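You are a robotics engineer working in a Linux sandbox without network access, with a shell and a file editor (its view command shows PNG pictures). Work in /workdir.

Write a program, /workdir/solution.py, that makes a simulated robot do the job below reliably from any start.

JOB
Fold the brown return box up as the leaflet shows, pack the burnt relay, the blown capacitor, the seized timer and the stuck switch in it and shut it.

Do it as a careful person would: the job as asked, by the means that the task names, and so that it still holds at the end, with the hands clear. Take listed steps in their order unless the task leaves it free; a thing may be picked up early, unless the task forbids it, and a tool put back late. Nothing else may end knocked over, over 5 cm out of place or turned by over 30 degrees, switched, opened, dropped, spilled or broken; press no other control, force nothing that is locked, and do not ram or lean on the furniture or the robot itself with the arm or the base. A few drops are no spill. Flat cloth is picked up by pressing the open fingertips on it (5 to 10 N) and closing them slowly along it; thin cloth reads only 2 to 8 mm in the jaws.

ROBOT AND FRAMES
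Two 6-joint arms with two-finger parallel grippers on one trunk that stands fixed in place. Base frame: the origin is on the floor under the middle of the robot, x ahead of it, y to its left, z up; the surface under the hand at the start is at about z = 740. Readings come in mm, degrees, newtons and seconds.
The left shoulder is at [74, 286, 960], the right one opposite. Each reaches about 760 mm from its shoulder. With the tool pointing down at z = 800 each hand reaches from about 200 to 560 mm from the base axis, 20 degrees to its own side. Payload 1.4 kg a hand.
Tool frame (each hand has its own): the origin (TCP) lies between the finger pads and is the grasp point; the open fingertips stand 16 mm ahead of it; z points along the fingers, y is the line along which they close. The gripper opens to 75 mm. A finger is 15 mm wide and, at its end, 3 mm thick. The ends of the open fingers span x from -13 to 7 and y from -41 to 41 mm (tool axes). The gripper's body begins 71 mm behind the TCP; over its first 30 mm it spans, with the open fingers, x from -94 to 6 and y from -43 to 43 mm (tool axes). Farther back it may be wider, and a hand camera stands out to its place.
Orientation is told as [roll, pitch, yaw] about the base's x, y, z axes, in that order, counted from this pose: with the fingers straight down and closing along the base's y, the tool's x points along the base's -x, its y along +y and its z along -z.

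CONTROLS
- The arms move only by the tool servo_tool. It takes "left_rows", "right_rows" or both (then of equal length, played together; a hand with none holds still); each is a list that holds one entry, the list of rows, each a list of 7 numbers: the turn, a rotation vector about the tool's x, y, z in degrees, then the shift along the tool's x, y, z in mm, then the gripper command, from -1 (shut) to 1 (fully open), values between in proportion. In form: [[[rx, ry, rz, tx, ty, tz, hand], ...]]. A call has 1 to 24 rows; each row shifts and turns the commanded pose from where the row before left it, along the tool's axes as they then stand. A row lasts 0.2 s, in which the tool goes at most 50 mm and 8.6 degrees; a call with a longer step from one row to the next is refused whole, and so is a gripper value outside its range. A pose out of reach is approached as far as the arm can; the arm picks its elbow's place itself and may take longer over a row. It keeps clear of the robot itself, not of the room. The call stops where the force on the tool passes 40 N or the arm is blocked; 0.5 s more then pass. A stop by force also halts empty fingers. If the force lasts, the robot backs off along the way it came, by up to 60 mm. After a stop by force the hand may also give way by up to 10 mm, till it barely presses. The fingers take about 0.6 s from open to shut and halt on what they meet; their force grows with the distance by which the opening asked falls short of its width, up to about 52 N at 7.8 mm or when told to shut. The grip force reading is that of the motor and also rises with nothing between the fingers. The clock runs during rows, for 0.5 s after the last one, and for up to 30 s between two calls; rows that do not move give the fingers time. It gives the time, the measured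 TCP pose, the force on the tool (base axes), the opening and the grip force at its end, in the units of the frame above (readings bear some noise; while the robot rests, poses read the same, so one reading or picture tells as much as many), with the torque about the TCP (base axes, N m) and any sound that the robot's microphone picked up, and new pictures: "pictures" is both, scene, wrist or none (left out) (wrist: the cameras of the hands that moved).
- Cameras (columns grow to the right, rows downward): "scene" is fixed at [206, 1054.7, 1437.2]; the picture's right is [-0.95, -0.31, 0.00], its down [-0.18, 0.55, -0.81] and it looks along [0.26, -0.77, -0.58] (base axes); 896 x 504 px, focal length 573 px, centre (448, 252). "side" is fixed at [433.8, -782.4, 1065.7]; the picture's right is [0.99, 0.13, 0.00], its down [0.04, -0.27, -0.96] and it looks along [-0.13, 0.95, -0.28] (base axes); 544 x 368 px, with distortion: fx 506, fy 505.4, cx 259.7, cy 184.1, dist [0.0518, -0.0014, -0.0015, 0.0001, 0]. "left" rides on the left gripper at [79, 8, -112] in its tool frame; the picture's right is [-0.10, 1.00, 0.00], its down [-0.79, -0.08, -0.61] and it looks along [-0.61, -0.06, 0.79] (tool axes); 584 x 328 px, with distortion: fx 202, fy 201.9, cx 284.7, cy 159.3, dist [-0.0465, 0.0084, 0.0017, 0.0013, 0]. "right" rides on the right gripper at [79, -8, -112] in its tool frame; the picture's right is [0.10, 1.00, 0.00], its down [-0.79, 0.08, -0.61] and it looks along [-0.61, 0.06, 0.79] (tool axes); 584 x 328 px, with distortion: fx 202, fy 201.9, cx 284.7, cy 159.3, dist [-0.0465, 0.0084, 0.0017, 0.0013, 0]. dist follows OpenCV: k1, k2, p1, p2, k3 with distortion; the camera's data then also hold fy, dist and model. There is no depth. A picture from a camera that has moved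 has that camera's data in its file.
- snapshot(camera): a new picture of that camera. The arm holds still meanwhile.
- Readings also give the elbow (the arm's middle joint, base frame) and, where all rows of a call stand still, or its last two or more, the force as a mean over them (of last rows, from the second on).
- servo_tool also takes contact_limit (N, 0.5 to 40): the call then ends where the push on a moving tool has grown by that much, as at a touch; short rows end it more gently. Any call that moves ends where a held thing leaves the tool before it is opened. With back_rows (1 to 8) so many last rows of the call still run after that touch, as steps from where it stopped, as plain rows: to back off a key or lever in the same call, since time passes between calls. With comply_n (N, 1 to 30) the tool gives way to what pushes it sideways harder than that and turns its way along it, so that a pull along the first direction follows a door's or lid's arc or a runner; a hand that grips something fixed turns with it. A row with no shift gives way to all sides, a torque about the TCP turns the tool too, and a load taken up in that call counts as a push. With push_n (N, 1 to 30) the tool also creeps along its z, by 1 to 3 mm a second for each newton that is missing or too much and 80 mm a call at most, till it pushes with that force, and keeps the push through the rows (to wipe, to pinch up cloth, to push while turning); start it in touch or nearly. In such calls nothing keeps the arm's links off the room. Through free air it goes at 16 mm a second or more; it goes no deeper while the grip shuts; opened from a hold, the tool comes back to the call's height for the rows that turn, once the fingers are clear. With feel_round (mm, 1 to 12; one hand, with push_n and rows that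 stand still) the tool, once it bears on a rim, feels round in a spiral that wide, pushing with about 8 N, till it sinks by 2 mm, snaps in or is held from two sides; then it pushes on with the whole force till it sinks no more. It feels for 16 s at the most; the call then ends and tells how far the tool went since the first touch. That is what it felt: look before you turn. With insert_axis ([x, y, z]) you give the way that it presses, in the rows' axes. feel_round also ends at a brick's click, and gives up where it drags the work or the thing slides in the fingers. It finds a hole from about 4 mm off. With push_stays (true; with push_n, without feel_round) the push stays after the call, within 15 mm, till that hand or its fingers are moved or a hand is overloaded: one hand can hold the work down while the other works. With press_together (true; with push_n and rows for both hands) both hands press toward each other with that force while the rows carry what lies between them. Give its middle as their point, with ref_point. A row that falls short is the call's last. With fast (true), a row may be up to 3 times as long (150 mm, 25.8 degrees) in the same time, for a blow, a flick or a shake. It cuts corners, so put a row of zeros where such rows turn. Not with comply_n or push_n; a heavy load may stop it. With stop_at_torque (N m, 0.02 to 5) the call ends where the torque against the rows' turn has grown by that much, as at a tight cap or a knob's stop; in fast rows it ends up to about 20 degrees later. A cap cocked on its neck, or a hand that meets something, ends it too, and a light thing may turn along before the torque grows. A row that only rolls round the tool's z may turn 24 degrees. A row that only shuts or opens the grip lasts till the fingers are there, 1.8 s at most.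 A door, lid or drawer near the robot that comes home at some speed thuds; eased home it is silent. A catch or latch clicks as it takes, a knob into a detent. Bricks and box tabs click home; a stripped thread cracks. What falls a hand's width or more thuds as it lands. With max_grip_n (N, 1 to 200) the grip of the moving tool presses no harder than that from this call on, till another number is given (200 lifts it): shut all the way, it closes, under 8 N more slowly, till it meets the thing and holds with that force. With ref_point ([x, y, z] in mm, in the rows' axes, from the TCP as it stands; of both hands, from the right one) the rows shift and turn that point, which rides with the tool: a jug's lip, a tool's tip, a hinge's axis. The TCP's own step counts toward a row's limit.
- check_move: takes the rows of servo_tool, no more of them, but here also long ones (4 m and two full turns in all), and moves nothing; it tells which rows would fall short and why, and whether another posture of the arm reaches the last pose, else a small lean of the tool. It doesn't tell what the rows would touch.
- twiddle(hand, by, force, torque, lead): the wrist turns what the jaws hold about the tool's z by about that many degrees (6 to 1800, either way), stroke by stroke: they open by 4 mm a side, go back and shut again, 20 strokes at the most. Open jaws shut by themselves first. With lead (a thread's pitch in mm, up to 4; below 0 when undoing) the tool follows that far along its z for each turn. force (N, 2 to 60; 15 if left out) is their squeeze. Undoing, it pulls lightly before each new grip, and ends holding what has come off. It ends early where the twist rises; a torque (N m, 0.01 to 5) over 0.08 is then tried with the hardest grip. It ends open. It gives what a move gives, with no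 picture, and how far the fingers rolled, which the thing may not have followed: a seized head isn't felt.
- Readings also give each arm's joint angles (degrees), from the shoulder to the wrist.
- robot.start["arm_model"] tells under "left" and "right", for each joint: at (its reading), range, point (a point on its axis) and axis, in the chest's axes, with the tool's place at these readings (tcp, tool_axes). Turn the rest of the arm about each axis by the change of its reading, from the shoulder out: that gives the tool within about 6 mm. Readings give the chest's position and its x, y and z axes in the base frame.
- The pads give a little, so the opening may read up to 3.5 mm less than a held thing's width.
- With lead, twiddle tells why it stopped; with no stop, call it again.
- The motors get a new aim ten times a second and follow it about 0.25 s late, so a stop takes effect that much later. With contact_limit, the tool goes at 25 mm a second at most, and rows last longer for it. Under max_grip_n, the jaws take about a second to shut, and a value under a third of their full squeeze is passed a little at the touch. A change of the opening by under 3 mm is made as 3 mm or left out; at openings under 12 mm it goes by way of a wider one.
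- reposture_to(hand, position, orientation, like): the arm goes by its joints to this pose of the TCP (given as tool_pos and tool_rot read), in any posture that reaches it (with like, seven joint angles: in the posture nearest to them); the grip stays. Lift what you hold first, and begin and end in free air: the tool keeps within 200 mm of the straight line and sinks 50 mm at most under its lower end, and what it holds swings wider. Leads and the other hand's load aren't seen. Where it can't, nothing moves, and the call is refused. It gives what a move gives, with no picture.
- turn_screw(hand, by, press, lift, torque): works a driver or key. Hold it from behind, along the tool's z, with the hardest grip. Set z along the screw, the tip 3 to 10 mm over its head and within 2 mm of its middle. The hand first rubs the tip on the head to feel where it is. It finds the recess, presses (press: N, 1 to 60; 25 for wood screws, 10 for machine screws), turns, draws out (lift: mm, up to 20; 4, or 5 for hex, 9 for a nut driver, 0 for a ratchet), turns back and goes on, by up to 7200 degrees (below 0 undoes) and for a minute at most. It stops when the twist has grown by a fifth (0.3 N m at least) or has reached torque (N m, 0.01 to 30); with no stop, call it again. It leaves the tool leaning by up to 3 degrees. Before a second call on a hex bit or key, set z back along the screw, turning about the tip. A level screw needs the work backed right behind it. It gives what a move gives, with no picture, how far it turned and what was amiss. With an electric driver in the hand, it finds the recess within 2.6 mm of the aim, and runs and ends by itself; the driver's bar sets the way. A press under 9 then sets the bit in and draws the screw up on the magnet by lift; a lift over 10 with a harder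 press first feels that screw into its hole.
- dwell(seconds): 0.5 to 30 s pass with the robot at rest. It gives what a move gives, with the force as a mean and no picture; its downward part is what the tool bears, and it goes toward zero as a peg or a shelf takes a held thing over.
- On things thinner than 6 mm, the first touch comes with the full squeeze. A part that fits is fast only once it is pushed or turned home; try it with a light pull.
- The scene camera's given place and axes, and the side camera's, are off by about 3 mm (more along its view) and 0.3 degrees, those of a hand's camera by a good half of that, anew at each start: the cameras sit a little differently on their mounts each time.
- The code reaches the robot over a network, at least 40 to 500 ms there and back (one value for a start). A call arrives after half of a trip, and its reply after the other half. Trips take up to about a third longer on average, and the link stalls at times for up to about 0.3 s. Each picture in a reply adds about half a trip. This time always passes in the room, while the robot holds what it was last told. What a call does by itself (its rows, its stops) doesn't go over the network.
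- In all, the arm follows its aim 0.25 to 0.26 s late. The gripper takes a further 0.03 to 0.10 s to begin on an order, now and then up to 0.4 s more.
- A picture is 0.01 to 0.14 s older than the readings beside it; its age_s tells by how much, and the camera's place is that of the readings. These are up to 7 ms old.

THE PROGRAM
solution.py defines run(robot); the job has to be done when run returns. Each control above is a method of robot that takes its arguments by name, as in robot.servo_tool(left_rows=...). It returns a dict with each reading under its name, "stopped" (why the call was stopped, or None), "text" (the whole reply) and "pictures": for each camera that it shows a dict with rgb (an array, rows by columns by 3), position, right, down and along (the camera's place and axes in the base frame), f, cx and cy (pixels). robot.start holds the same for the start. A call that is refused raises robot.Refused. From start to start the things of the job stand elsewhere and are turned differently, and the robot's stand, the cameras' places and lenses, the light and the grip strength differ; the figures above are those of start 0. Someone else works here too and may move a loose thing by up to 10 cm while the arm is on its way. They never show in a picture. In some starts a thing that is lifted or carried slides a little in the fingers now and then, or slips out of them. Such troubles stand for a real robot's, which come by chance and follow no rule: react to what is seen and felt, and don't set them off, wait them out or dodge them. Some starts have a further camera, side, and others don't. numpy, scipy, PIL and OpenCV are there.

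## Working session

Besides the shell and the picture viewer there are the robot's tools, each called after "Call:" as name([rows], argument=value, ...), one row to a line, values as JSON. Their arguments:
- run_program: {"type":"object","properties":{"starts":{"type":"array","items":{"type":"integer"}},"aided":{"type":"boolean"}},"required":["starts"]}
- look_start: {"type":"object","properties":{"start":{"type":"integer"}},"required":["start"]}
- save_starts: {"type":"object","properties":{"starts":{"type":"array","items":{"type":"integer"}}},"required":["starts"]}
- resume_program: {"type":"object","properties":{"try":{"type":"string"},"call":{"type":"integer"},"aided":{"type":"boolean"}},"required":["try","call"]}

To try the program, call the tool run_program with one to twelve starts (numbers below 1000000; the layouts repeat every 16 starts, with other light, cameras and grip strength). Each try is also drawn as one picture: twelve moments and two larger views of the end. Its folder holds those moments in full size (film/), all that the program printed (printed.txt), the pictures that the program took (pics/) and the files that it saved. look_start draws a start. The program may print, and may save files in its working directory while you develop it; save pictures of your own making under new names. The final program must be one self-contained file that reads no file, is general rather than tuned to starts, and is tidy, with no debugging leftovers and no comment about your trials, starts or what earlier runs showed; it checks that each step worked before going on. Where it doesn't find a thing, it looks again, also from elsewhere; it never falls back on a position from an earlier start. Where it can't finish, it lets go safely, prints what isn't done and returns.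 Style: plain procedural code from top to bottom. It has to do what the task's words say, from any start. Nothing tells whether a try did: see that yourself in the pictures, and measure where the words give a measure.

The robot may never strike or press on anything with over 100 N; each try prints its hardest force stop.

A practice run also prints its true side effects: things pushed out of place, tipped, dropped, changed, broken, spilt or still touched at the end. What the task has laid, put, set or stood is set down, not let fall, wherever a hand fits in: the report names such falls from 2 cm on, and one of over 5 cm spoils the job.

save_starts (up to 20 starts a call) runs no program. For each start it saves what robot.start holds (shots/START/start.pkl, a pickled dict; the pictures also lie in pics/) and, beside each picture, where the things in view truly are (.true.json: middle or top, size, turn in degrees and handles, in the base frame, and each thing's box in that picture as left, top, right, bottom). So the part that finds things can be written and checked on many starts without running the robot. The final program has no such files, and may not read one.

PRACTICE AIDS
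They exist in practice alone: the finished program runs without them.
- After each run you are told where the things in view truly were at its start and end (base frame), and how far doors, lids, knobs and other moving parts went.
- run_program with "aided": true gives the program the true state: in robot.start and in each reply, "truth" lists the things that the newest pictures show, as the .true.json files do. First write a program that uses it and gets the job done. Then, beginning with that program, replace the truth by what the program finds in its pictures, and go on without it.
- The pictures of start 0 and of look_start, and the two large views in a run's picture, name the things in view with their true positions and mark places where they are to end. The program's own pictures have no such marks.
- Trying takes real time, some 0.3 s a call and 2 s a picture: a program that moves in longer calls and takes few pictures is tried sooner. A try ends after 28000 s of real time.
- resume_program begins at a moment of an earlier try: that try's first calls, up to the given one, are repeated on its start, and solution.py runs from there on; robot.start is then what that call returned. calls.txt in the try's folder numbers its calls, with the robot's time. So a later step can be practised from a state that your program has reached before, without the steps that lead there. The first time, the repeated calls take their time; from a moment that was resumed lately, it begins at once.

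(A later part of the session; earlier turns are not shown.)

```bash
cd /workdir && cat p/b_see.py; sed -n 1,140p p/c_look.py
```

```text
# ---------------------------------------------------------------- the blank

def block(u0, u1, v0, v1):
    return [(u0, v0), (u1, v0), (u1, v1), (u0, v1)]


def list_panels():
    """Name, parent, a point of the crease, the way out from it and the outline, all as it lies flat."""
    panels = [('floor', None, (0, 0), (0, 1), block(-91.5, 91.5, -81.5, 81.5)),
              ('front wall', 'floor', (0, -81.7), (0, -1), block(-92.5, 92.5, -130.8, -81.7)),
              ('wall top', 'front wall', (0, -130.8), (0, -1), block(-88, 88, -137.4, -130.8)),
              ('inner wall', 'wall top', (0, -137.4), (0, -1), block(-86.5, 86.5, -183.5, -137.4)),
              ('back wall', 'floor', (0, 81.5), (0, 1), block(-90, 90, 81.5, 130.4)),
              ('lid', 'back wall', (0, 130.4), (0, 1), block(-86.7, 86.7, 130.4, 283.7)),
              ('flap', 'lid', (0, 283.7), (0, 1), [(-82, 283.7), (82, 283.7), (70, 324), (-70, 324)])]
    for side, s in SIGN.items():
        for name, parent, (u, v), (du, dv), outline in (
                ('side', 'floor', (91.5, 0), (1, 0), block(91.5, 140.5, -78.3, 78.3)),
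                ('front ear', side + ' side', (0, -78.3), (0, -1), [(95.5, -137), (129, -137), (138.5, -119),
                                                                    (138.5, -78.3), (95.5, -78.3)]),
                ('back ear', side + ' side', (0, 78.3), (0, 1), [(94.5, 78.3), (139, 78.3), (139, 115),
                                                                 (128, 134), (94.5, 134)]),
                ('wing', 'lid', (86.7, 0), (1, 0), [(86.7, 136), (104, 145), (118, 161), (128.5, 182),
                                                    (128.5, 260), (86.7, 276)])):
            panels.append((side + ' ' + name, parent, (s * u, v), (s * du, dv),
                           [(s * a, b) for a, b in outline[::s]]))
    return panels


def list_edges():
    """Points along all outlines with their panel and direction, and each outline as half planes."""
    owner, points, along, fences = [], [], [], np.zeros((len(PANELS), 8, 3))
    for k, panel in enumerate(PANELS):
        corners = np.c_[panel[4], np.zeros(len(panel[4]))]
        for j, (a, b) in enumerate(zip(corners, np.roll(corners, -1, 0))):
            n = max(1, round(np.linalg.norm(b - a) / 7))
            out = np.cross(unit(b - a), UP)
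            fences[k, j] = out[0], out[1], -out @ a
            owner += [k] * n
            points += [a + (b - a) * (i + 0.5) / n for i in range(n)]
            along += [unit(b - a)] * n
    return np.array(owner), np.array(points), np.array(along), fences


def line_of(name):
    """A panel and all that it hangs on."""
    return [] if name is None else [name] + line_of(PANELS[NAMES.index(name)][1])


PANELS = list_panels()
NAMES = [panel[0] for panel in PANELS]
OWNER, EDGE, EDGE_WAY, FENCES = list_edges()
HANGS_ON = np.array([[other in line_of(name) for other in NAMES] for name in NAMES])
CREASE = np.array([(*panel[2], 0) for panel in PANELS], float)
AXIS = np.cross([(*panel[3], 0) for panel in PANELS], UP)
FOLDS = 6       # a fit's figures: x, y, z of the box, the camera's turn, the box's heading, the folds


def panel_frames(fit, pivot):
    """Turn and shift that take each panel from the flat blank to where a camera sees it."""
    turns = Rotation.from_rotvec(AXIS * np.radians(fit[FOLDS:])[:, None]).as_matrix()
    error = Rotation.from_rotvec(np.radians(fit[3:6])).as_matrix()
    R, t = [error @ turn(UP, fit[FOLDS] - 90)], [pivot + error @ (fit[:3] + 1.5 * UP - pivot)]
    for k in range(1, len(PANELS)):
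        j = NAMES.index(PANELS[k][1])
        R.append(R[j] @ turns[k])
        t.append(t[j] + R[j] @ (CREASE[k] - turns[k] @ CREASE[k]))
    return np.array(R), np.array(t)


def first_hits(R, t, eye, rays):
    """The nearest panel on each ray (-1 for none) and how far off it is."""
    start = np.einsum('kji,kj->ki', R, eye - t)
    local = np.einsum('kji,nj->kni', R, rays)
    far = -start[:, None, 2] / (local[..., 2] + 1e-9)
    points = start[:, None] + far[..., None] * local
    points[..., 2] = 1
    far[((points @ FENCES.transpose(0, 2, 1)).max(2) > 0.4) | (far < 0)] = 1e6
    return np.where(far.min(0) < 1e6, far.argmin(0), -1), far.min(0)


# ---------------------------------------------------------------- pictures

def project(view, points):
    """Column and row of points; far outside the picture for those that the camera cannot see."""
    d = np.asarray(points, float) - view.position
    z = d @ view.along
    x, y = d @ view.right / np.maximum(z, 1), d @ view.down / np.maximum(z, 1)
    r2 = np.minimum(x * x + y * y, 6)
    k1, k2, p1, p2, k3 = view.dist
    g = 1 + r2 * (k1 + r2 * (k2 + r2 * k3))
    x, y = x * g + 2 * p1 * x * y + p2 * (r2 + 2 * x * x), y * g + p1 * (r2 + 2 * y * y) + 2 * p2 * x * y
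    pixels = np.stack([view.f * x + view.cx - 0.5, view.fy * y + view.cy - 0.5], -1)
    return np.where((z > 1)[..., None], np.clip(pixels, -9000, 9000), -9000).astype(np.float32)


def sample(view, image, points):
    """The image's values at a grid of points; 0 outside it."""
    return cv2.remap(image, project(view, points), None, cv2.INTER_LINEAR)


def robot_hulls(hand, margin):
    """Convex clouds of points that cover a hand and its arm."""
    p, R = read_pose(hand)
    _, _, at, _ = arm_pose(hand, joints(hand))
    half = opening(hand) / 2
    hulls = [[(x, s * (half + y), z) for x, z, thick in ((7, 17, 3), (-7, 17, 3), (9, -72, 26), (-82, -72, 26))
              for y in (0, thick)] for s in (-1, 1)]
    hulls.append([(x, y, z) for x in (-96, 4) for y in (-52, 52) for z in (-65, -101)])
    hulls = [p + np.array(hull, float) @ R.T for hull in hulls]
    balls = unit([(x, y, z) for x in (-1, 0, 1) for y in (-1, 0, 1) for z in (-1, 0, 1) if x or y or z])
    hulls = [(hull[:, None] + margin * balls).reshape(-1, 3) for hull in hulls]
    if margin > 3:
        neck, eye = p + R @ [-44, 0, -115], p + R @ [85, 0, -122]
        for a, b, radius in ((neck, at[4], 42), (neck, eye, 16), (eye, eye, 26), (at[3], at[3], 55),
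                             (at[3], at[2], 45), (at[2], at[1], 50), (at[1], at[0], 60)):
            hulls.append(np.vstack([a + (radius + margin) * balls, b + (radius + margin) * balls]))
    return hulls


def table_grid(x0, x1, y0, y1, step, height=0):
    x, y = np.meshgrid(np.arange(x0, x1, step), np.arange(y0, y1, step), indexing='ij')
    return np.stack([x, y, np.full(x.shape, TABLE + height)], -1)


def make_view(camera, picture):
    """A picture with its camera's data, and maps of what is free of the robot and what is card."""
    view = SimpleNamespace(camera=camera, **{'fy': picture['f'], 'dist': np.zeros(5), **picture})
    view.pivot = tip(camera) if camera in HANDS else np.array(view.position, float)
    view.free = np.ones(view.rgb.shape[:2], np.float32)
    for hand in HANDS:
        for hull in robot_hulls(hand, 2 if hand == camera else 8):
            hull = hull[(hull - view.position) @ view.along > 25]
            if len(hull) > 2:
                cv2.fillConvexPoly(view.free, cv2.convexHull(project(view, hull).astype(np.int32)), 0)
    rgb = cv2.GaussianBlur(view.rgb.astype(np.float32), (0, 0), 0.7)
    grid = table_grid(300, 720, -450, 300, 6)
    seen = sample(view, rgb, grid)[sample(view, view.free, grid) > 0.99]
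    seen = seen if len(seen) > 200 else rgb.reshape(-1, 3)
    warmth = (seen[:, 0] - seen[:, 2]) / (seen[:, 0] + seen[:, 2] + 12)
    grey = seen[warmth < max(0.1, np.percentile(warmth, 10))]
    white = np.median(grey[grey.sum(1) >= np.median(grey.sum(1))], 0)
    view.colour = rgb / white
    red, blue = view.colour[..., 0], view.colour[..., 2]
    view.card = np.clip(((red - blue) / (red + blue + 0.08) - 0.03) / 0.12, 0, 1)
    view.light = np.log(view.colour.mean(2) + 0.08)
    return view


def take_view(camera):
    return make_view(camera, S.robot.snapshot(camera=camera)['pictures'][camera])


# ---------------------------------------------------------------- fitting the box to a picture

def visible_edges(view, fit):
    """The outline points that a view should show. Their normals are a pixel long and point off the card."""
    R, t = panel_frames(fit, view.pivot)
    points = np.einsum('nij,nj->ni', R[OWNER], EDGE) + t[OWNER]
    keep = np.flatnonzero(sample(view, view.free, points[None])[0] > 0.99)
    far = np.linalg.norm(points[keep] - view.position, axis=1)
    keep = keep[first_hits(R, t, view.position, unit(points[keep] - view.position))[1] > far - 6]
    points, owner = points[keep], OWNER[keep]
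    rays = unit(points - view.position)
    pixel = ((points - view.position) @ view.along / view.f)[:, None]
    along = np.einsum('nij,nj->ni', R[owner], EDGE_WAY[keep])
    normal = unit(np.cross(along, rays) + 1e-9)
    a, b = (first_hits(R, t, view.position, unit(points + s * normal * (2.5 * pixel + 2) - view.position))[0]
            for s in (-1, 1))
    faces = [R[k, :, 2] * np.sign((R[k, :, 2] * rays).sum(1))[:, None] for k in (a, b)]
    rim = (a < 0) != (b < 0)
    ridge = (a >= 0) & (b >= 0) & ((faces[0] * faces[1]).sum(1) < 0.75)
    normal[a < 0] *= -1
    points = points + normal * (1.5 * rim * np.abs((R[owner, :, 2] * normal).sum(1)))[:, None]
    use = rim | ridge
    return SimpleNamespace(points=points[use], normal=(normal * pixel)[use], along=(along * pixel)[use],
                           owner=owner[use], rim=rim[use], R=R, t=t)


def edge_strength(view, edges, reach):
    """How much each place along each normal, up to reach pixels either way, looks like its edge."""
    steps = np.arange(-reach - 2, reach + 3)[:, None]
    line = edges.points[:, None] + steps * edges.normal[:, None]
    maps = np.dstack([view.card, view.light, view.free])
    card, light, free = np.moveaxis(
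        sum(sample(view, maps, line + s * edges.along[:, None]) for s in (-1.5, 0, 1.5)) / 3, 2, 0)
    rim = (card[:, :-4] + card[:, 1:-3] - card[:, 3:-1] - card[:, 4:]) / 2
    ridge = np.tanh(3.5 * np.abs(light[:, 1:-3] - light[:, 3:-1])) * np.minimum(card[:, :-4], card[:, 4:])
    strength = np.where(edges.rim[:, None], np.maximum(rim, 0), 0.8 * ridge)
    return strength * (np.minimum(free[:, :-4], free[:, 4:]) > 0.99)


def edge_slopes(view, fit, edges):
    """By how many pixels each edge point moves along its normal for each of the fit's figures."""
    normal = edges.normal / (edges.normal ** 2).sum(1)[:, None]
    axes = np.einsum('kij,kj->ki', edges.R, np.vstack([UP, AXIS[1:]]))
    pivots = np.einsum('kij,kj->ki', edges.R, CREASE) + edges.t
    folds = (np.cross(edges.points[:, None] - pivots, normal[:, None]) * axes).sum(2) * HANGS_ON[edges.owner]
    return np.hstack([normal, np.radians(np.cross(edges.points - view.pivot, normal)), np.radians(folds)])


def refine(view, start, guess, doubt, narrowing=(1, 0.7, 0.45, 0.3, 0.2, 0.1, 0.05, 0.02)):
    """Moves a fit from start till the model's edges lie on the picture's, held back by guess and doubt."""
    fit = start
    for k in narrowing:
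        edges = visible_edges(view, fit)
        if len(edges.rim) < 8:
            break
        J = edge_slopes(view, fit, edges)
        width = np.clip(1.3 * k * np.linalg.norm(J * doubt, axis=1), 1.5, 16)
        reach = int(2 * width.max()) + 1
        steps = np.arange(-reach, reach + 1)
        strength = edge_strength(view, edges, reach)
        liked = strength * np.exp(-0.5 * (steps / width[:, None]) ** 2)
        near = strength ** 3 * (np.abs(steps - steps[liked.argmax(1)][:, None]) <= 2)
        offset = near @ steps / (near.sum(1) + 1e-9)
        trust = np.clip(2 * near.max(1) ** (1 / 3) - 0.4, 0, 1) * (liked.max(1) > 0.05)
        trust *= np.where(edges.rim, 1, 0.5) / (2 + width ** 2 / 4)
        change = np.zeros(len(fit))
        for scale in (1.5, 0.8, 0.5):
            weight = trust / (1 + ((offset - J @ change) / (scale * width + 0.4)) ** 2) ** 2
            A = J.T @ (weight[:, None] * J) + np.diag(doubt ** -2.0)
            change = np.linalg.solve(A, J.T @ (weight * offset) + (guess - fit) / doubt ** 2)
        fit = fit + change
    return fit


def support(view, fit):
    """How well a picture bears a fit out: in all, as a length of rim, and as a share of the rim in view."""
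    edges = visible_edges(view, fit)
    if edges.rim.sum() < 8:
        return 0, 0, 0
    good = np.clip(edge_strength(view, edges, 1).max(1) / 0.5, 0, 1)
    rays = edges.points - view.position
    gaps = np.linalg.norm(np.cross(rays[:, None], unit(rays)), axis=2)
    weight = 1 / np.maximum(1 - gaps / 7, 0).sum(1)
    rim = weight * edges.rim
    return weight @ np.where(edges.rim, good - 0.4, 0.6 * (good - 0.15)), rim @ good, rim @ good / rim.sum()


def merit(view, fit):
    return support(view, fit)[0]


def believable(view, fit):
    _, length, share = support(view, fit)
    return length > 12 and share > 0.65


def search(view, fit, spin, far):
    """Fits, within spin and far of the one given, whose shadows on the table cover most card and least else."""
    cell, half = 5, 76
    x, y = fit[:2] - far - cell * half
    size = 2 * (far + cell * half) + 1
    evidence = sample(view, (2 * view.card - 1) * view.free, table_grid(x, x + size, y, y + size, cell))
    found = []
    for change in np.arange(-spin, spin + 1, 5):
        trial = fit.copy()
        trial[FOLDS] += change
        shape = np.zeros((2 * half + 1, 2 * half + 1), np.uint8)
        for panel, R, t in zip(PANELS, *panel_frames(trial, view.pivot)):
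            rays = np.array(panel[4], float) @ R[:, :2].T + t - view.position
            shadow = view.position + rays * ((TABLE - view.position[2]) / np.minimum(rays[:, 2:], -20))
            cv2.fillConvexPoly(shape, np.round((shadow - fit[:3])[:, 1::-1] / cell + half).astype(np.int32), 1)
        pattern = 2.0 * shape - cv2.dilate(shape, np.ones((9, 9)))
        _, score, _, (j, i) = cv2.minMaxLoc(cv2.matchTemplate(evidence, pattern.astype(np.float32), cv2.TM_CCORR))
        trial[:2] += np.array([i, j]) * cell - far
        found.append((score, trial))
    return [trial for _, trial in sorted(found, key=lambda item: -item[0])[:5]]


def fit_view(view, shift=8, spin=1.5, unsure=()):
    """The best fit of the box near where it is believed to be; unsure gives folds with their ranges."""
    guess = S.fit.copy()
    guess[2:6] = TABLE + S.offset[view.camera][2], 0, 0, S.twist.get(view.camera, 0)
    tilt = (2, 3, 3, 2) if view.camera in HANDS else (1, 0.01, 0.01, 0.01)
    doubt = np.r_[shift, shift, tilt, spin, np.where(S.creased[1:], 3, 0.3)]
    loose = doubt.copy()
    ranges = [(FOLDS + NAMES.index(name), low, high) for name, low, high in unsure]
    for k, low, high in ranges:
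        loose[k] = min(8, (high - low) / 4)

    def worth(fit):
        return merit(view, fit) - 0.5 * (((fit - guess) / doubt)[:FOLDS + 1] ** 2).sum() - 0.04 * np.abs(fit - guess).sum()

    def folded(fit, k, a):
        return np.r_[fit[:k], a, fit[k + 1:]]

    fit = refine(view, guess, guess, loose)
    if support(view, fit)[2] < 0.88:
        fits = [refine(view, guess + np.pad(1.5 * shift * way(a)[:2], (0, len(guess) - 2)), guess, loose)
                for a in range(45, 360, 90)]
        fits += [refine(view, folded(guess, k, a), folded(guess, k, a), loose)
                 for k, low, high in ranges[:1] for a in np.arange(low + 8, high, 20)]
        fit = max([fit] + fits, key=worth)
    for k, low, high in ranges:
        fit = max([folded(fit, k, a) for a in (fit[k], *np.arange(low, high + 1, 4))], key=worth)
        guess[k], doubt[k] = fit[k], 5
    return refine(view, fit, guess, doubt, (0.2, 0.1, 0.05)) if unsure else fit


def believe(fit):
    S.fit, S.origin, S.heading = fit, fit[:3], fit[FOLDS]
    S.U, S.V = way(S.heading - 90), way(S.heading)


def go_by(camera):
    """Shifts the believed place of the box to where a camera has it: each camera and its hand are a little off."""
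    believe(np.r_[S.fit[:2] + S.offset[camera][:2] - S.offset[S.camera][:2], TABLE + S.offset[camera][2], S.fit[3:]])
    S.camera = camera


def locate(view, spin=30, far=130):
    """Looks for the box farther afield in one view, if need be with the last folds otherwise. Tells whether it is there."""
    go_by(view.camera)
    before = S.fit
    trials = search(view, np.r_[S.fit[:3], 0, 0, 0, S.fit[FOLDS:]], spin, far)
    for unsure in ([], [(name, -60 * ('ear' in name), 112) for name in S.changed])[:1 + bool(S.changed)]:
        fits = []
        for S.fit in trials:
            fits.append(fit_view(view, 10, 4, unsure))
        fit = max(fits, key=lambda f: merit(view, f))
        if believable(view, fit):
            believe(fit)
            return True
    believe(before)
    return False


def look(camera, shift=8, spin=1.5, unsure=()):
    """Takes a picture and finds the box as that camera has it; a box far from its place stops the step."""
    view = take_view(camera)
    share = (0.5 if camera in S.compared else 1) * (camera != S.camera)
    shift = shift if camera in S.compared else 16
    go_by(camera)
    before = S.origin
    fit = fit_view(view, shift, spin, unsure)
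    if not believable(view, fit):
        if not locate(take_view('scene')):
            find_again()
            raise Trouble('the box was lost from sight')
        go_by(camera)
        fit = fit_view(view, 14, 2, unsure)
    if believable(view, fit):
        believe(fit)
    if apart(S.origin, [before]) > 25 + 2 * shift:
        raise Trouble('the box has been moved')
    S.offset[camera] += (S.origin - before) * [share, share, 0]
    S.twist[camera] += 0.5 * (S.fit[5] - S.twist[camera])
    S.compared.add(camera)
    return view


def find_again():
    """Looks for the box from above with each camera in turn."""
    for hand in HANDS:
        unpin(hand)
        rest(hand)
    spin = 40 if fold('back wall') > 20 else 90 if S.creased.any() else 180
    if locate(take_view('scene'), spin, 200):
        return
    for k, hand in product(range(3), HANDS[::-1]):
        go(hand, *lookout(hand, k), clear=200)
        if locate(take_view(hand), spin, 200):
            return
        rest(hand)
    raise Trouble('the box is not to be seen')


def lookout(hand, k=0):
    """A place, axes and opening from which a hand's camera sees much of the table."""
    x, y, lean = ((300, 150, 15), (410, 130, -5), (310, 340, 5))[k]
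    return np.array([x, -y * SIGN[hand], TABLE + 210]), upright(0, lean, (-1, 0, 0)), 75


def at(u, v, z=0):
    return S.origin + u * S.U + v * S.V + z * UP
```

```bash
cd /workdir && sed -n 141,290p p/c_look.py; cat p/z_debug.py; cat build.py; cat lg
```

```text
def in_box(point):
    return np.array([S.U, S.V, UP]) @ (point - S.origin)


def fold(name):
    return S.fit[FOLDS + NAMES.index(name)]


def expect(name, angle):
    S.fit[FOLDS + NAMES.index(name)] = angle
    S.creased[NAMES.index(name)] = True
    S.changed = [other for other in NAMES if other == name or other in S.changed]


def on_panel(name, u, v, lift=0, folds=()):
    """Where a point of the flat blank is now, or would be with some folds at other angles."""
    fit = np.r_[S.fit[:3], 0, 0, 0, S.fit[FOLDS:]]
    for other, angle in dict(folds).items():
        fit[FOLDS + NAMES.index(other)] = angle
    R, t = panel_frames(fit, S.origin)
    return R[NAMES.index(name)] @ [u, v, lift] + t[NAMES.index(name)]


# ---------------------------------------------------------------- finding the parts

PARTS = {'burnt relay': (40, 32, (5, 8)),       # length, width, and the middle as told from the red label
         'blown capacitor': (47, 33, (0, 7)),
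         'seized timer': (54, 44, (11, 11)),
         'stuck switch': (42, 26, (0, 0))}
PART_TOP = 20.5


def righted(view, error):
    """The view with its camera turned back by the error found for it."""
    T = Rotation.from_rotvec(np.radians(error)).as_matrix().T
    return SimpleNamespace(**{**vars(view), 'position': view.pivot + T @ (view.position - view.pivot),
                              'right': T @ view.right, 'down': T @ view.down, 'along': T @ view.along})


def redness(colour):
    red, green, blue = np.moveaxis(colour, -1, 0)
    return (red - green - np.maximum(green - blue, 0)) / (red + green + 0.15)


def red_marks(view, x0, x1, y0, y1, height=PART_TOP):
    """Middle, direction, length and breadth of each red patch at the height of a part's top."""
    grid = table_grid(x0, x1, y0, y1, 1, height)
    red = cv2.GaussianBlur(sample(view, redness(view.colour) * view.free, grid), (0, 0), 1.5)
    cores = red > np.maximum(0.055, 0.5 * cv2.dilate(red, np.ones((25, 25))))
    count, labels, stats, _ = cv2.connectedComponentsWithStats(cores.astype(np.uint8))
    marks = []
    for k in range(1, count):
        if 45 < stats[k, 4] < 750:
            points = grid[labels == k]
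            spreads, axes = np.linalg.eigh(np.cov(points[:, :2].T))
            marks.append((points.mean(0), heading(axes[:, 1]), *np.sqrt(12 * np.abs(spreads[::-1]))))
    return marks


def patch(view, image, middle, yaw, xs, ys):
    x, y = np.meshgrid(xs, ys, indexing='ij')
    return sample(view, image, middle + x[..., None] * way(yaw) + y[..., None] * way(yaw + 90))


def outline_merit(view, middle, yaw, length, width):
    """How well a top of that size, lying there, is marked out by edges and free of them inside."""
    logs = np.log(patch(view, view.colour, middle, yaw, np.arange(-34, 35), np.arange(-34, 35)) + 0.08)
    a, b, total = round(length / 2), round(width / 2), 0
    for image, a, b in ((logs, a, b), (logs.transpose(1, 0, 2), b, a)):
        steps = np.tanh(5 * np.abs(image[3:] - image[:-3]).max(2))[:, 37 - b:32 + b]
        lines = np.percentile(steps, 30, axis=1)
        total += lines[31 - a:35 - a].max() + lines[31 + a:35 + a].max() - lines[37 - a:29 + a].mean()
    return total / 4


def parts_near(view, place, far=130, height=PART_TOP):
    """The parts that a close view shows round a place: name, middle and direction of each."""
    parts = []
    for label, yaw, length, breadth in red_marks(view, place[0] - far, place[0] + far,
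                                                 place[1] - far, place[1] + far, height):
        if not (17 < length < 38 and length > 1.5 * breadth):
            continue
        red, _, blue = np.median(patch(view, view.colour, label, yaw, np.arange(-16, 17), [-9, 9]), (0, 1))
        options = []
        for name, (long, wide, (dx, dy)) in PARTS.items():
            for a in yaw + np.array([0, -5, 5, 180, 175, 185]):
                middle = label + dx * way(a) + dy * way(a + 90)
                dot = redness(patch(view, view.colour, label, a, np.arange(23, 28), np.arange(18, 23))).mean() > 0.1
                sign = {'seized timer': 2 * dot - 1, 'stuck switch': 2 * (blue - red > 0.15 * (blue + red)) - 1}
                options.append((outline_merit(view, middle, a, long, wide) + 0.6 * sign.get(name, 0), name, middle, a))
        score, name, middle, a = max(options, key=lambda option: option[0])
        if score > 0.25:
            parts.append(SimpleNamespace(name=name, place=middle * [1, 1, 0] + TABLE * UP, yaw=a, size=PARTS[name][:2]))
    if height == PART_TOP and apart(place, [part.place for part in parts]) > 35:
        parts += lumps_near(view, place, parts)
    return sorted(parts, key=lambda part: apart(place, [part.place]))


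def lumps_near(view, place, parts):
    """Other things of a part's size, found by their sharp edges: after a fall a part may hide its label."""
    plain = view.free * (view.card < 0.7)
    for part in parts:
        corners = [part.place + turn(UP, part.yaw) @ (np.array([part.size[0] / 2 + 3, part.size[1] / 2 + 3, PART_TOP]) * corner)
                   for corner in product((-1, 1), (-1, 1), (0, 1))]
        cv2.fillConvexPoly(plain, cv2.convexHull(project(view, corners).astype(np.int32)), 0)
    grid = table_grid(max(place[0] - 110, 225), place[0] + 120, max(place[1] - 110, -375), place[1] + 120, 1, 13)
    light = sample(view, view.light, grid)
    (dx, dy), soft = (np.gradient(cv2.GaussianBlur(light, (0, 0), blur)) for blur in (1.2, 4))
    edges = (np.hypot(dx, dy) - 1.2 * np.hypot(*soft) > 0.018) & (cv2.erode(sample(view, plain, grid), np.ones((7, 7))) > 0.99)
    count, labels = cv2.connectedComponents(cv2.dilate(edges.astype(np.uint8), np.ones((11, 11))))
    lumps = []
    for own in (edges & (labels == k) for k in range(1, count)):
        yaw = np.angle(((dx + 1j * dy)[own] ** 4).sum(), deg=True) / 4
        axes = np.array([way(yaw), way(yaw + 90)])
        low, high = np.percentile(grid[own] @ axes.T, [1, 99], axis=0)
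        middle, size = (low + high) / 2 @ axes + TABLE * UP, high - low
        if own.sum() > 280 and 20 < min(size) and max(size) < 85 and apart(middle, [part.place for part in parts]) > 38:
            lumps.append(SimpleNamespace(name='fallen part', place=middle, yaw=yaw + 90 * (size[1] > size[0]), size=(54, 47)))
    return lumps


def spot_parts(views, right_end):
    """Rough places of the parts in distant views."""
    spots = []
    for view in views:
        for middle, _, length, _ in red_marks(view, 130, 780, right_end, 240):
            ring = patch(view, view.colour, middle, 0, [-45, 0, 45], [-45, 0, 45]).reshape(-1, 3)
            plain = (np.ptp(ring, axis=1) < 0.2 * ring.max(1)) & (ring.min(1) > 0.2)
            if length < 40 and plain.sum() >= 3 and on_free_ground(middle):
                spots.append((np.linalg.norm(middle - view.position) / view.f, middle - PART_TOP * UP))
    places = []
    for _, place in sorted(spots, key=lambda spot: spot[0]):
        if all(np.linalg.norm(place - other) > 42 for other in places):
            places.append(place)
    return places


def upright_view(view):
    """A hand camera's view, set right by the box if that is in it."""
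    fit = fit_view(view, 14, 0.5)
    return righted(view, fit[3:6]) if believable(view, fit) else view


def on_free_ground(points):
    """Whether points keep out of the far left of the table, where the leaflet stands, or within the blank's first place."""
    return (points[..., None, :2] <= S.bounds).all(-1).any(-1)


# ================================================================ DEVELOPMENT ONLY
import sys, time, pickle, base64, zlib, traceback
np.set_printoptions(precision=1, suppress=True, linewidth=250)
D = SimpleNamespace(t0=time.time(), file=open('log.txt', 'a'), T={}, looks=0, step='', n=0)
SHORT = {'right front ear': 'RFe', 'left front ear': 'LFe', 'right back ear': 'RBe', 'left back ear': 'LBe', 'right side': 'RS',
         'left side': 'LS', 'front wall': 'FW', 'wall top': 'WT', 'inner wall': 'IW', 'back wall': 'BW', 'lid': 'LID',
         'left lid wing': 'LW', 'right lid wing': 'RW', 'lid flap': 'FL', 'left wing': 'LW', 'right wing': 'RW', 'flap': 'FL'}
def log(*a):
    print(*a, file=D.file, flush=True)
def truth_line(r):
    T = {t['name'].replace('brown return box ', ''): t for t in r.get('truth') or []}
    D.T.update(T)
    s = ' '.join('%s=%.0f' % (SHORT[k], t['now']) for k, t in T.items() if k in SHORT and abs(t['now']) > 1.5)
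    b = T.get('brown return box')
    return s + (' box(%.0f,%.0f,%.0f,%.0f t%s)' % (*b['centre'], b['yaw'] + 90, b['tilt']) if b else '')
def iv(v):
    return '(' + ','.join('%.0f' % x for x in v) + ')'
class Pictures(dict):
    def __missing__(s, k):
        return None
_make_view = make_view
def make_view(camera, picture):
    return picture and _make_view(camera, picture)
class Proxy:
    def __init__(s, robot):
        s.r, s.start, s.Refused = robot, robot.start, robot.Refused
    def __getattr__(s, name):
        def call(**a):
            names = [f.name for f in traceback.extract_stack()[:-1]]
            names = [n for n in names[names.index('run_debug') + 1:] if n not in ('play', 'move', 'carry_out', 'look_debug', 'run_plain', '<listcomp>')]
            if name == 'servo_tool' and any(n in names[-1:] for n in PICS):
                a['pictures'] = 'wrist'
            r = getattr(s.r, name)(**a)
            D.n += 1
            old, S.reply = S.reply, r
            if name == 'servo_tool':
                M = np.array([S.U, S.V, UP])
                hands = [h for h in HANDS if h + '_rows' in a]
                extra = [l[:230] for l in r['text'].split('\n') if not l.startswith(('left_', 'right_', 'time_s', 'chest', 'left joints', 'right joints', 'stops so far', 'picture'))]
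                log(D.n, '%.0f/%.0f' % (time.time() - D.t0, r['time_s']), '>'.join(names[-2:]), 'r%d' % len(a[hands[0] + '_rows'][0]),
                    *['%s%s e%s F%s o%.0f' % (h[0].upper(), iv(in_box(tip(h))), iv(-M @ lag(h)), iv(M @ force(h)), opening(h)) for h in hands],
                    truth_line(r) if 'pictures' in a else '', *(['\n      !!', extra] if extra else []))
            elif name == 'snapshot':
                log(D.n, '   ', '>'.join(names[-3:-1]), a['camera'], 'TRUE', truth_line(r))
                D.shot = r
                pickle.dump((a['camera'], {**old, **r}, state()), open('shot%03d.pkl' % D.n, 'wb'))
            S.reply = old
            return r
        return call
def state():
    return pickle.loads(pickle.dumps({k: v for k, v in vars(S).items() if k not in ('robot', 'reply', 'room_at', 'first_views')}))
def fit_line():
    return ' '.join('%s=%.0f' % (SHORT[n], fold(n)) for n in NAMES[1:] if abs(fold(n)) > 1.5) + ' box(%.0f,%.0f,%.0f,%.0f) err%s off%s' % (*S.origin, S.heading, iv(S.fit[3:6]), iv(S.offset[S.camera]))
_look, _locate, _carry_out, _parts_near, _spot_parts, _plan_push = look, locate, carry_out, parts_near, spot_parts, plan_push
def look_debug(camera, shift=8, spin=1.5, unsure=()):
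    t = time.process_time()
    try:
        view = _look(camera, shift, spin, unsure)
        _, n, good = support(view, S.fit)
        log('        FIT', fit_line(), 'good %.2f of %d' % (good, n), [shift, spin, list(unsure)] if unsure else '', 'cpu %.1f' % (time.process_time() - t))
        return view
    except Trouble:
        log('        FIT failed', fit_line(), [shift, spin, list(unsure)])
        raise
look = look_debug
def locate(view, *a):
    found = _locate(view, *a)
    log('        LOCATE', view.camera, found, fit_line())
    return found
def true_parts():
    return ' '.join('%s%s' % (k.split()[1][:3], iv([*t['centre'], t['yaw'], t['tilt']])) for k, t in D.T.items() if k in PARTS)
def parts_near(*a):
    parts = _parts_near(*a)
    log('        PARTS', *['%s%s' % (p.name.split()[1][:3], iv([*p.place[:2], p.yaw])) for p in parts], '| TRUE', true_parts())
    return parts
def spot_parts(*a):
    spots = _spot_parts(*a)
    log('        SPOTS', *[iv(p[:2]) for p in spots], '| TRUE', true_parts())
    return spots
def plan_push(*a):
    t = time.process_time()
    push = _plan_push(*a)
    log('        PUSH', push, '->', pushed(box_pose(), push), 'cpu %.1f' % (time.process_time() - t))
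    return push
def carry_out(what, *a):
    k = [s[0] for s in ALL_STEPS].index(what)
    n = D.n
    log('=====', k, what, 'after call', n)
    pickle.dump(state(), open('state%02d.pkl' % k, 'wb'))
    t = S.reply['time_s']
    done = _carry_out(what, *a)
    D.step += '%d:%s/%.0fs%s ' % (k, n, S.reply['time_s'] - t, '' if done else ' FAILED')
    return done
_print = print
def print(*a, **k):
    _print(*(a if 'file' in k else [str(x)[:110] if str(x).startswith('Not done') else x for x in a]), **k)
    if 'file' not in k:
        log('#####', *a)
ALL_STEPS = list(STEPS)
run_plain, _begin = run, begin
def begin(robot):
    _begin(robot)
    truth_line(robot.start)
    D.n = D.spec[2]
    if D.spec[3]:
        vars(S).update(pickle.loads(zlib.decompress(base64.b64decode(D.spec[3]))))
        S.room_at = lambda place: True
        S.changed = []
def run_debug(robot):
    D.spec = min(SPECS, key=lambda spec: abs(spec[0] - robot.start['time_s']))
    STEPS[:] = ALL_STEPS[D.spec[1]:LAST + 1]
    if D.spec[3]:
        robot.start['pictures'] = Pictures()
    try:
        run_plain(Proxy(robot))
    except Exception:
        print(traceback.format_exc()[-900:])
    print(D.step, 'real %.0f' % (time.time() - D.t0))
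run = run_debug
"""build.py final | [TRY:STEP[:CALL[:STATE]] ...] [last=N] [pics=a,b] [tries=N] [extra=f] [out=f]"""
import sys, base64, zlib, re, glob
src=''.join(open(f'/workdir/p/{f}.py').read() for f in ('a_arm','b_see','c_look','d_parts','e_fold'))
args=[a for a in sys.argv[1:] if '=' not in a]; opts=dict(a.split('=') for a in sys.argv[1:] if '=' in a)
if args[:1]!=['final']:
    specs=[(0,0,0,'')]
    for a in args:
        d,first,*rest=a.split(':'); first=int(first); d=sorted(glob.glob(f'/workdir/runs/{d}*'))[0]
        k=int(rest[1]) if len(rest)>1 else first
        call=int(rest[0]) if rest and rest[0] else int(re.search(r'===== %d .* after call (\d+)'%k,open(d+'/log.txt').read())[1])
        t=float(re.search(r'^%d (\S+) s'%call,open(d+'/calls.txt').read(),re.M)[1])
        specs.append((t,first,call,base64.b64encode(zlib.compress(open(f'{d}/state{k:02d}.pkl','rb').read())).decode()))
        print('resume',d.split('/')[-1],'call',call,'t',t)
    src+=open('/workdir/p/z_debug.py').read()+f"LAST, PICS, SPECS = {opts.get('last',99)}, {opts['pics'].split(',') if 'pics' in opts else []}, {specs!r}\n"
    src+=f"ATTEMPTS = {opts.get('tries',2)}\n"
    if 'extra' in opts: src+=open(opts['extra']).read()
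open(opts.get('out','/workdir/solution.py'),'w').write(src); compile(src,'solution.py','exec'); print(len(src.split('\n')),'lines')
#!/usr/bin/env python3
"""lg TRY FROM TO [all|brief]: compact log"""
import sys,re,glob
d=sorted(glob.glob(f'/workdir/runs/{sys.argv[1]}*'))[0]; lo,hi=(int(sys.argv[2]),int(sys.argv[3])) if len(sys.argv)>3 else (0,9999); mode=sys.argv[-1]
head=''; ch={}
L=open(d+'/log.txt').read().split('\n'); n=0; last={}; true={}
def angles(l): return {k:int(v) for k,v in re.findall(r'\b([A-Z]{2,3}e?)=(-?\d+)',l)}
for i,l in enumerate(L):
    m=re.match(r'(\d+) ',l)
    if m: n=int(m[1])
    flagged=i+1<len(L) and '!!' in L[i+1]
    show=lo<=n<=hi
    if ' TRUE' in l and m:
        true=angles(l); ch={k:v for k,v in true.items() if abs(v-last.get(k,0))>2}; last.update(ch); box=re.search(r'box\S+ t\S+',l); box=box[0] if box else ''
        head=f"{n} {l.split(' TRUE')[0].split()[-1][0]}: "+' '.join(f'{k}={v}' for k,v in ch.items())+' '+box.replace(' t0','')
        continue
    if not show: continue
    if 'FIT' in l or 'LOCATE' in l:
        f=angles(l); uns=re.findall(r"\('([a-z ]+)'",l)
        bad={k:v for k,v in f.items() if (k in true and abs(v-true[k])>4) or (uns and k in ch)}
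        b=re.search(r'box\S+',l)[0]; g=re.search(r'good (\S+)',l)
        if mode!='brief' or uns or not g or float(g[1])<0.8: print(head,'|',' '.join(l.split()[:3]) if 'LOCATE' in l else 'failed' if 'failed' in l else '',' '.join(f'{k}={v}' for k,v in bad.items()),b,g[1] if g else '')
        continue
    if m and ' r' in l:
        name=l.split()[2].split('>')[-1]
        if not flagged and mode!='all' and (mode=='brief' or name in ('go','unpin','go_both','release')): continue
        l=f"{n} {name} "+' '.join(l.split()[4:])
        l=l.replace('-0,','0,').replace('-0)','0)').replace(' o0','')
    elif l.strip().startswith(('PARTS','SPOTS','PUSH')) and mode=='brief': continue
    print(re.sub(r'\(the readings are from.*|; the commanded.*| cpu [\d.]+|approached as far as the arm can','',l.strip())[:200])
```

```bash
cd /workdir && ls runs | tail -20; for s in 130 166 170 173 174 175; do echo "--- $s"; cat runs/059_start$s/printed.txt | cut -c1-250; done
```

```text
056_start130
056_start131
056_start140
056_start149
057_start104
058_start104
059_start130
059_start140
059_start149
059_start160
059_start164
059_start166
059_start167
059_start169
059_start170
059_start173
059_start174
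059_start175
060_start24
060_start8
--- 130
Trouble when trying to raise the left side: the right hand was stopped on its way.
Trouble when trying to fold the front wall: the inner wall did not roll in.
Trouble when trying to fold the left wing: the right hand could not hold the card down.
Trouble when trying to fold the left wing: the box has been moved.
Trouble when trying to fold the left wing: the box has been moved.
Not done: fold the left wing, fold the flap, raise the back wall, pack the parts, shut the lid.
0:0/0s 1:0/142s 2:62/106s 3:126/20s 4:137/71s 5:176/55s 6:211/33s 7:226/33s 8:241/34s 9:257/32s 10:272/157s 11:345/13s 12:354/41s 13:375/152s FAILED  real 4457
--- 166
Trouble when trying to clear the table: the box has been moved.
Trouble when trying to bend the back wall: the back wall did not bend.
Trouble when trying to bend the back wall: the back wall did not bend.
Trouble when trying to pack the parts: the box was lost from sight.
Trouble when trying to pack the parts: only 3 of the parts are in the box.
Trouble when trying to pack the parts: the box was lost from sight.
Not done: pack the parts, shut the lid.
0:0/0s 1:0/157s 2:71/110s 3:133/73s 4:168/60s 5:202/57s 6:235/35s 7:250/35s 8:265/35s 9:280/35s 10:295/113s 11:344/83s 12:385/48s 13:411/25s 14:425/52s 15:450/23s 16:461/408s FAILED  real 5417
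--- 170
Trouble when trying to fold the flap: the box is not to be seen.
Trouble when trying to fold the flap: the box is not to be seen.
Trouble when trying to fold the flap: the box has been moved.
Not done: fold the flap, raise the back wall, pack the parts, shut the lid.
0:0/0s 1:0/236s 2:124/101s 3:188/23s 4:201/27s 5:220/52s 6:254/33s 7:269/36s 8:285/31s 9:300/33s 10:315/106s 11:365/13s 12:373/44s 13:396/50s 14:428/146s FAILED  real 4185
--- 173
Trouble when trying to raise the left side: the left side does not stand.
Trouble when trying to raise the left side: the left hand was stopped on its way.
Trouble when trying to raise the left side: the left hand was stopped on its way.
The hands could not be drawn back: the left hand was stopped on its way.
Not done: raise the left side, raise the right side, fold in the right front ear, fold in the left front ear, 
0:0/8s 1:3/153s 2:74/104s 3:138/23s 4:151/90s FAILED  real 1522
--- 174
Trouble when trying to raise the back wall: the box was lost from sight.
Trouble when trying to raise the back wall: the box was lost from sight.
Trouble when trying to raise the back wall: the box was lost from sight.
Not done: raise the back wall, pack the parts, shut the lid.
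0:0/0s 1:0/183s 2:81/101s 3:142/20s 4:153/28s 5:172/53s 6:205/33s 7:220/31s 8:235/32s 9:250/32s 10:265/100s 11:313/12s 12:321/42s 13:344/23s 14:358/45s 15:383/96s FAILED  real 4152
--- 175
Trouble when trying to fold the front wall: the box was lost from sight.
Trouble when trying to fold the left wing: the box was lost from sight.
Trouble when trying to fold the left wing: the box was lost from sight.
Trouble when trying to fold the left wing: the box was lost from sight.
Not done: fold the left wing, fold the flap, raise the back wall, pack the parts, shut the lid.
0:0/0s 1:0/200s 2:86/110s 3:147/24s 4:160/80s 5:202/30s 6:219/40s 7:236/44s 8:254/35s 9:269/36s 10:284/153s 11:348/16s 12:358/49s 13:380/107s FAILED  real 4200
```

```bash
cd /workdir && grep -n "=====" runs/059_start170/log.txt | tail -8; grep -n "=====" runs/059_start174/log.txt | tail -8
```

```text
344:===== 7 fold in the left front ear after call 269
366:===== 8 fold in the right back ear after call 285
386:===== 9 fold in the left back ear after call 300
406:===== 10 fold the front wall after call 315
467:===== 11 bend the back wall after call 365
478:===== 12 fold the right wing after call 373
508:===== 13 fold the left wing after call 396
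549:===== 14 fold the flap after call 428
294:===== 8 fold in the right back ear after call 235
314:===== 9 fold in the left back ear after call 250
334:===== 10 fold the front wall after call 265
391:===== 11 bend the back wall after call 313
402:===== 12 fold the right wing after call 321
431:===== 13 fold the left wing after call 344
449:===== 14 fold the flap after call 358
481:===== 15 raise the back wall after call 383
```

```bash
cd /workdir && ./lg 059_start174 313 420 all
```

```text
313 r: WT=89 IW=90 FW=89 LS=89 RS=91 box(375,-176,741,88) |   box(374,-174,739,88) 0.98
===== 11 bend the back wall after call 313
314 go R(-91,16,78) e(1,1,4) F(1,-2,1) o41
315 r:  box(375,-176,741,88) |  LS=96 box(368,-177,742,88) 0.91
316 take_wall R(-92,36,27) e(0,2,3) F(-1,1,1) o41
317 grip R(-92,36,25) e(0,2,2) F(0,-1,1) o2
318 rock R(-94,81,58) e(-3,-17,34) F(-1,-3,10) o2
319 rock R(-91,36,28) e(1,1,0) F(1,1,0) o2
320 release R(-91,14,76) e(0,1,-3) F(0,1,-1) o30
321 r: BW=17 box(366,-175,741,87) |  BW=14 LS=97 box(359,-179,741,88) 0.92
===== 12 fold the right wing after call 321
322 go R(92,4,82) e(0,4,4) F(0,-1,1) o40
323 r:  box(366,-175,741,87) |   box(367,-176,740,88) 0.94
324 take_wall R(92,0,27) e(1,4,3) F(0,0,1) o40
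325 grip R(92,-1,25) e(1,3,2) F(-2,-1,0) o2
326 slide R(-56,54,26) e(3,2,0) F(2,1,0) o2
327 settle R(-61,51,27) e(0,1,-2) F(1,0,-1) o2
328 release R(-62,51,79) e(-1,0,-2) F(0,0,0) o30
329 r:  box(312,-36,741,-1) |   box(306,-31,741,-0) 0.97
330 go_both L(-18,198,89) e(-4,-2,1) F(0,-1,0) R(155,219,68) e(-1,-1,2) F(-1,-1,0)
331 l:  box(312,-36,741,-1) |   box(313,-44,748,-0) 0.95
332 r:  box(312,-36,741,-1) |   box(311,-35,739,-1) 0.98
333 get_under R(151,218,2) e(-6,2,15) F(0,0,4)
334 get_under R(97,221,4) e(0,1,-1) F(2,3,-2)
335 pin L(-16,202,9) e(29,39,67) F(-1,-2,15)
336 sweep R(99,220,9) e(12,-5,-24) F(2,5,-6)
337 sweep R(93,221,17) e(18,-3,-23) F(3,-1,-2)
338 sweep R(80,220,23) e(24,1,-12) F(7,-3,0)
339 sweep R(77,219,23) e(27,8,3) F(6,-3,4)
340 sweep R(77,219,23) e(28,9,3) F(7,-2,3)
341 sweep R(75,213,2) e(19,36,35) F(6,1,12)
342 sweep R(108,218,102) e(-3,-2,-3) F(0,-1,-1)
343 unpin L(-8,200,111) e(-1,-2,-1) F(-3,-6,-1)
344 r: RW=50 box(307,-29,741,0) |  RW=92 box(302,-45,738,-1) 0.92
===== 13 fold the left wing after call 344
345 go_both L(-159,219,71) e(-2,-1,5) F(0,1,1) R(12,203,93) e(-2,3,5) F(0,-1,1)
346 r:  box(307,-29,741,0) |  BW=20 RW=98 box(299,-51,740,-1) 0.70
347 l:  box(307,-29,741,0) |  RW=99 box(312,-34,744,1) 0.94
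348 get_under L(-155,215,6) e(-1,-1,20) F(-2,-3,6)
349 get_under L(-104,218,9) e(-7,-3,0) F(0,-1,0)
350 pin R(38,187,1) e(-31,28,58) F(-1,4,13)
351 sweep L(-111,217,19) e(-18,-9,-25) F(-2,3,-5)
352 sweep L(-109,217,23) e(-34,-8,-34) F(-5,-3,-4)
353 sweep L(-90,219,39) e(-36,-5,-31) F(-4,1,-3)
354 sweep L(-67,215,33) e(-34,6,-8) F(-7,-4,0)
355 sweep L(-69,205,1) e(-9,28,35) F(-5,-2,9)
356 sweep L(-110,217,104) e(0,-4,-5) F(-1,-1,-2)
357 unpin R(40,185,95) e(2,-1,-4) F(-1,2,-1)
358 l: LW=49 box(303,-38,741,-2) |  LW=96 RW=99 box(303,-22,745,-0) 0.73
===== 14 fold the flap after call 358
359 go L(-440,-90,196) e(1,-1,12) F(0,1,2)
360 go R(87,3,81) e(-4,3,3) F(-2,3,0) o40
361 r:  box(303,-38,741,-2) |   box(299,-34,744,-1) 0.82
362 take_wall R(92,-2,29) e(-4,1,4) F(0,0,1) o40
363 grip R(93,-2,27) e(-2,1,2) F(-1,-1,1) o2
364 slide R(133,174,28) e(-1,0,2) F(1,-3,1) o2
365 release R(134,174,81) e(1,0,-2) F(0,0,-1) o30
366 r:  box(380,-164,741,88) |   box(381,-166,741,88) 0.88
367 go_both L(-1,356,72) e(-1,4,6) F(-1,-1,1) R(2,203,96) e(2,3,8) F(2,1,-1) o2
368 r:  box(380,-164,741,88) |  LW=95 RW=98 box(381,-161,743,89) 0.91
369 l:  box(380,-164,741,88) |  LW=93 RW=99 box(386,-159,747,89) 0.71
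370 get_under L(-2,351,-1) e(-2,4,8) F(0,2,4)
371 get_under L(-3,298,2) e(-4,5,0) F(2,0,0)
372 pin R(-4,193,-3) e(25,41,48) F(-1,-2,12)
373 sweep L(-4,303,13) e(-5,13,-15) F(1,1,-4)
374 sweep L(-4,299,19) e(-5,17,-13) F(-2,3,-3)
375 sweep L(-4,293,24) e(-6,21,-10) F(-1,5,-1)
376 sweep L(-4,283,28) e(-7,21,-4) F(-3,5,1)
377 sweep L(-5,280,28) e(-6,23,3) F(-1,4,4)
378 sweep L(-4,275,27) e(-5,20,5) F(-2,4,4)
379 sweep L(-4,275,27) e(-5,19,6) F(-1,3,5)
380 sweep L(-4,331,85) e(-5,2,0) F(0,1,-2)
381 unpin R(-1,196,96) e(1,-2,-3) F(0,0,-2)
383 s:  box(379,-169,741,88) | LOCATE scene True FL=50 LW=93 RW=99 box(350,-166,740,83) 
383 s:  box(379,-169,741,88) |  FL=50 LW=93 RW=99 box(350,-166,745,83) 0.16
===== 15 raise the back wall after call 383
384 go L(-202,564,196) e(1,-3,11) F(0,-1,-1)
385 go R(92,4,83) e(0,4,5) F(1,1,1) o40
386 r:  box(379,-169,741,88) |   box(375,-167,741,85) 0.75
387 take_wall R(92,0,27) e(1,4,4) F(-2,-1,1) o40
388 grip R(91,-1,25) e(0,3,2) F(0,1,1) o2
389 slide R(96,6,26) e(0,1,1) F(-2,0,0) o2
390 release R(95,7,78) e(-1,0,-3) F(0,0,-1) o30
391 r:  box(380,-163,741,88) |   box(380,-161,741,88) 0.88
392 go_both L(-2,353,96) e(-2,3,6) F(0,0,0) R(2,8,81) e(2,3,3) F(1,-1,0)
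393 r:  box(380,-163,741,88) |  FL=48 box(379,-162,742,87) 0.66
394 pin R(-2,1,-2) e(12,20,23) F(0,1,10)
395 l:  box(380,-163,741,88) |   box(375,-161,746,87) 0.71
396 raise_back L(-4,259,26) e(-4,5,0) F(1,0,0)
397 raise_back L(-2,95,63) e(-2,11,-8) F(0,3,0)
398 raise_back L(-2,76,61) e(-2,13,-10) F(-1,4,2)
399 raise_back L(-6,283,88) e(-6,3,-2) F(-1,-1,0)
400 unpin R(2,5,97) e(-3,1,-3) F(-2,-1,0)
402 s:  box(380,-163,741,88) | LOCATE scene False  box(371,-160,740,87) 
403 go L(-187,570,200) e(-2,-2,10) F(2,0,1)
404 go R(-141,-267,191) e(2,1,1) F(1,-1,1)
405 s:  box(380,-163,741,88) | LOCATE scene True WT=83 LW=94 box(386,-173,740,88) 
405 s:  box(380,-163,741,88) | failed WT=83 LW=94 box(386,-173,740,88) 
##### Trouble when trying to raise the back wall: the box was lost from sight.
406 s:  box(380,-163,741,88) | LOCATE scene True WT=81 LFe=85 LW=94 RFe=85 box(387,-172,740,88) 
407 go_both L(-2,354,96) e(-2,4,6) F(1,0,0) R(2,7,82) e(2,2,4) F(0,0,0)
409 s:  box(380,-163,741,88) | LOCATE scene False WT=81 LFe=85 RFe=85 box(387,-172,740,88) 
410 go L(-198,582,202) e(-1,-3,12) F(3,1,2)
411 go R(-161,-252,190) e(0,3,0) F(2,-2,0)
412 s:  box(380,-163,741,88) | LOCATE scene True WT=80 LFe=84 LW=94 RFe=84 box(387,-172,740,87) 
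412 s:  box(380,-163,741,88) | failed WT=80 LFe=84 LW=94 RFe=84 box(387,-172,740,87) 
##### Trouble when trying to raise the back wall: the box was lost from sight.
413 s:  box(380,-163,741,88) | LOCATE scene True FW=84 WT=78 LFe=83 LW=94 RFe=83 box(387,-172,740,87) 
414 go_both L(-5,353,94) e(-5,3,4) F(-2,-1,1) R(2,7,82) e(2,2,4) F(0,0,1)
416 s:  box(380,-163,741,88) | LOCATE scene False FW=84 WT=78 LFe=83 RFe=83 box(387,-172,740,87) 
417 go L(-198,582,203) e(0,-1,13) F(1,0,1)
418 go R(-160,-255,190) e(1,1,0) F(2,-1,0)
419 s:  box(380,-163,741,88) | LOCATE scene True FW=84 WT=77 LFe=82 LW=94 RFe=82 box(387,-172,740,87) 
419 s:  box(380,-163,741,88) | failed FW=84 WT=77 LFe=82 LW=94 RFe=82 box(387,-172,740,87) 
##### Trouble when trying to raise the back wall: the box was lost from sight.
##### Not done: raise the back wall, pack the parts, shut the lid.
##### 0:0/0s 1:0/183s 2:81/101s 3:142/20s 4:153/28s 5:172/53s 6:205/33s 7:220/31s 8:235/32s 9:250/32s 10:265/100s 11:313/12s 12:321/42s 13:344/23s 14:358/45s 15:383/96s FAILED  real 4152
```

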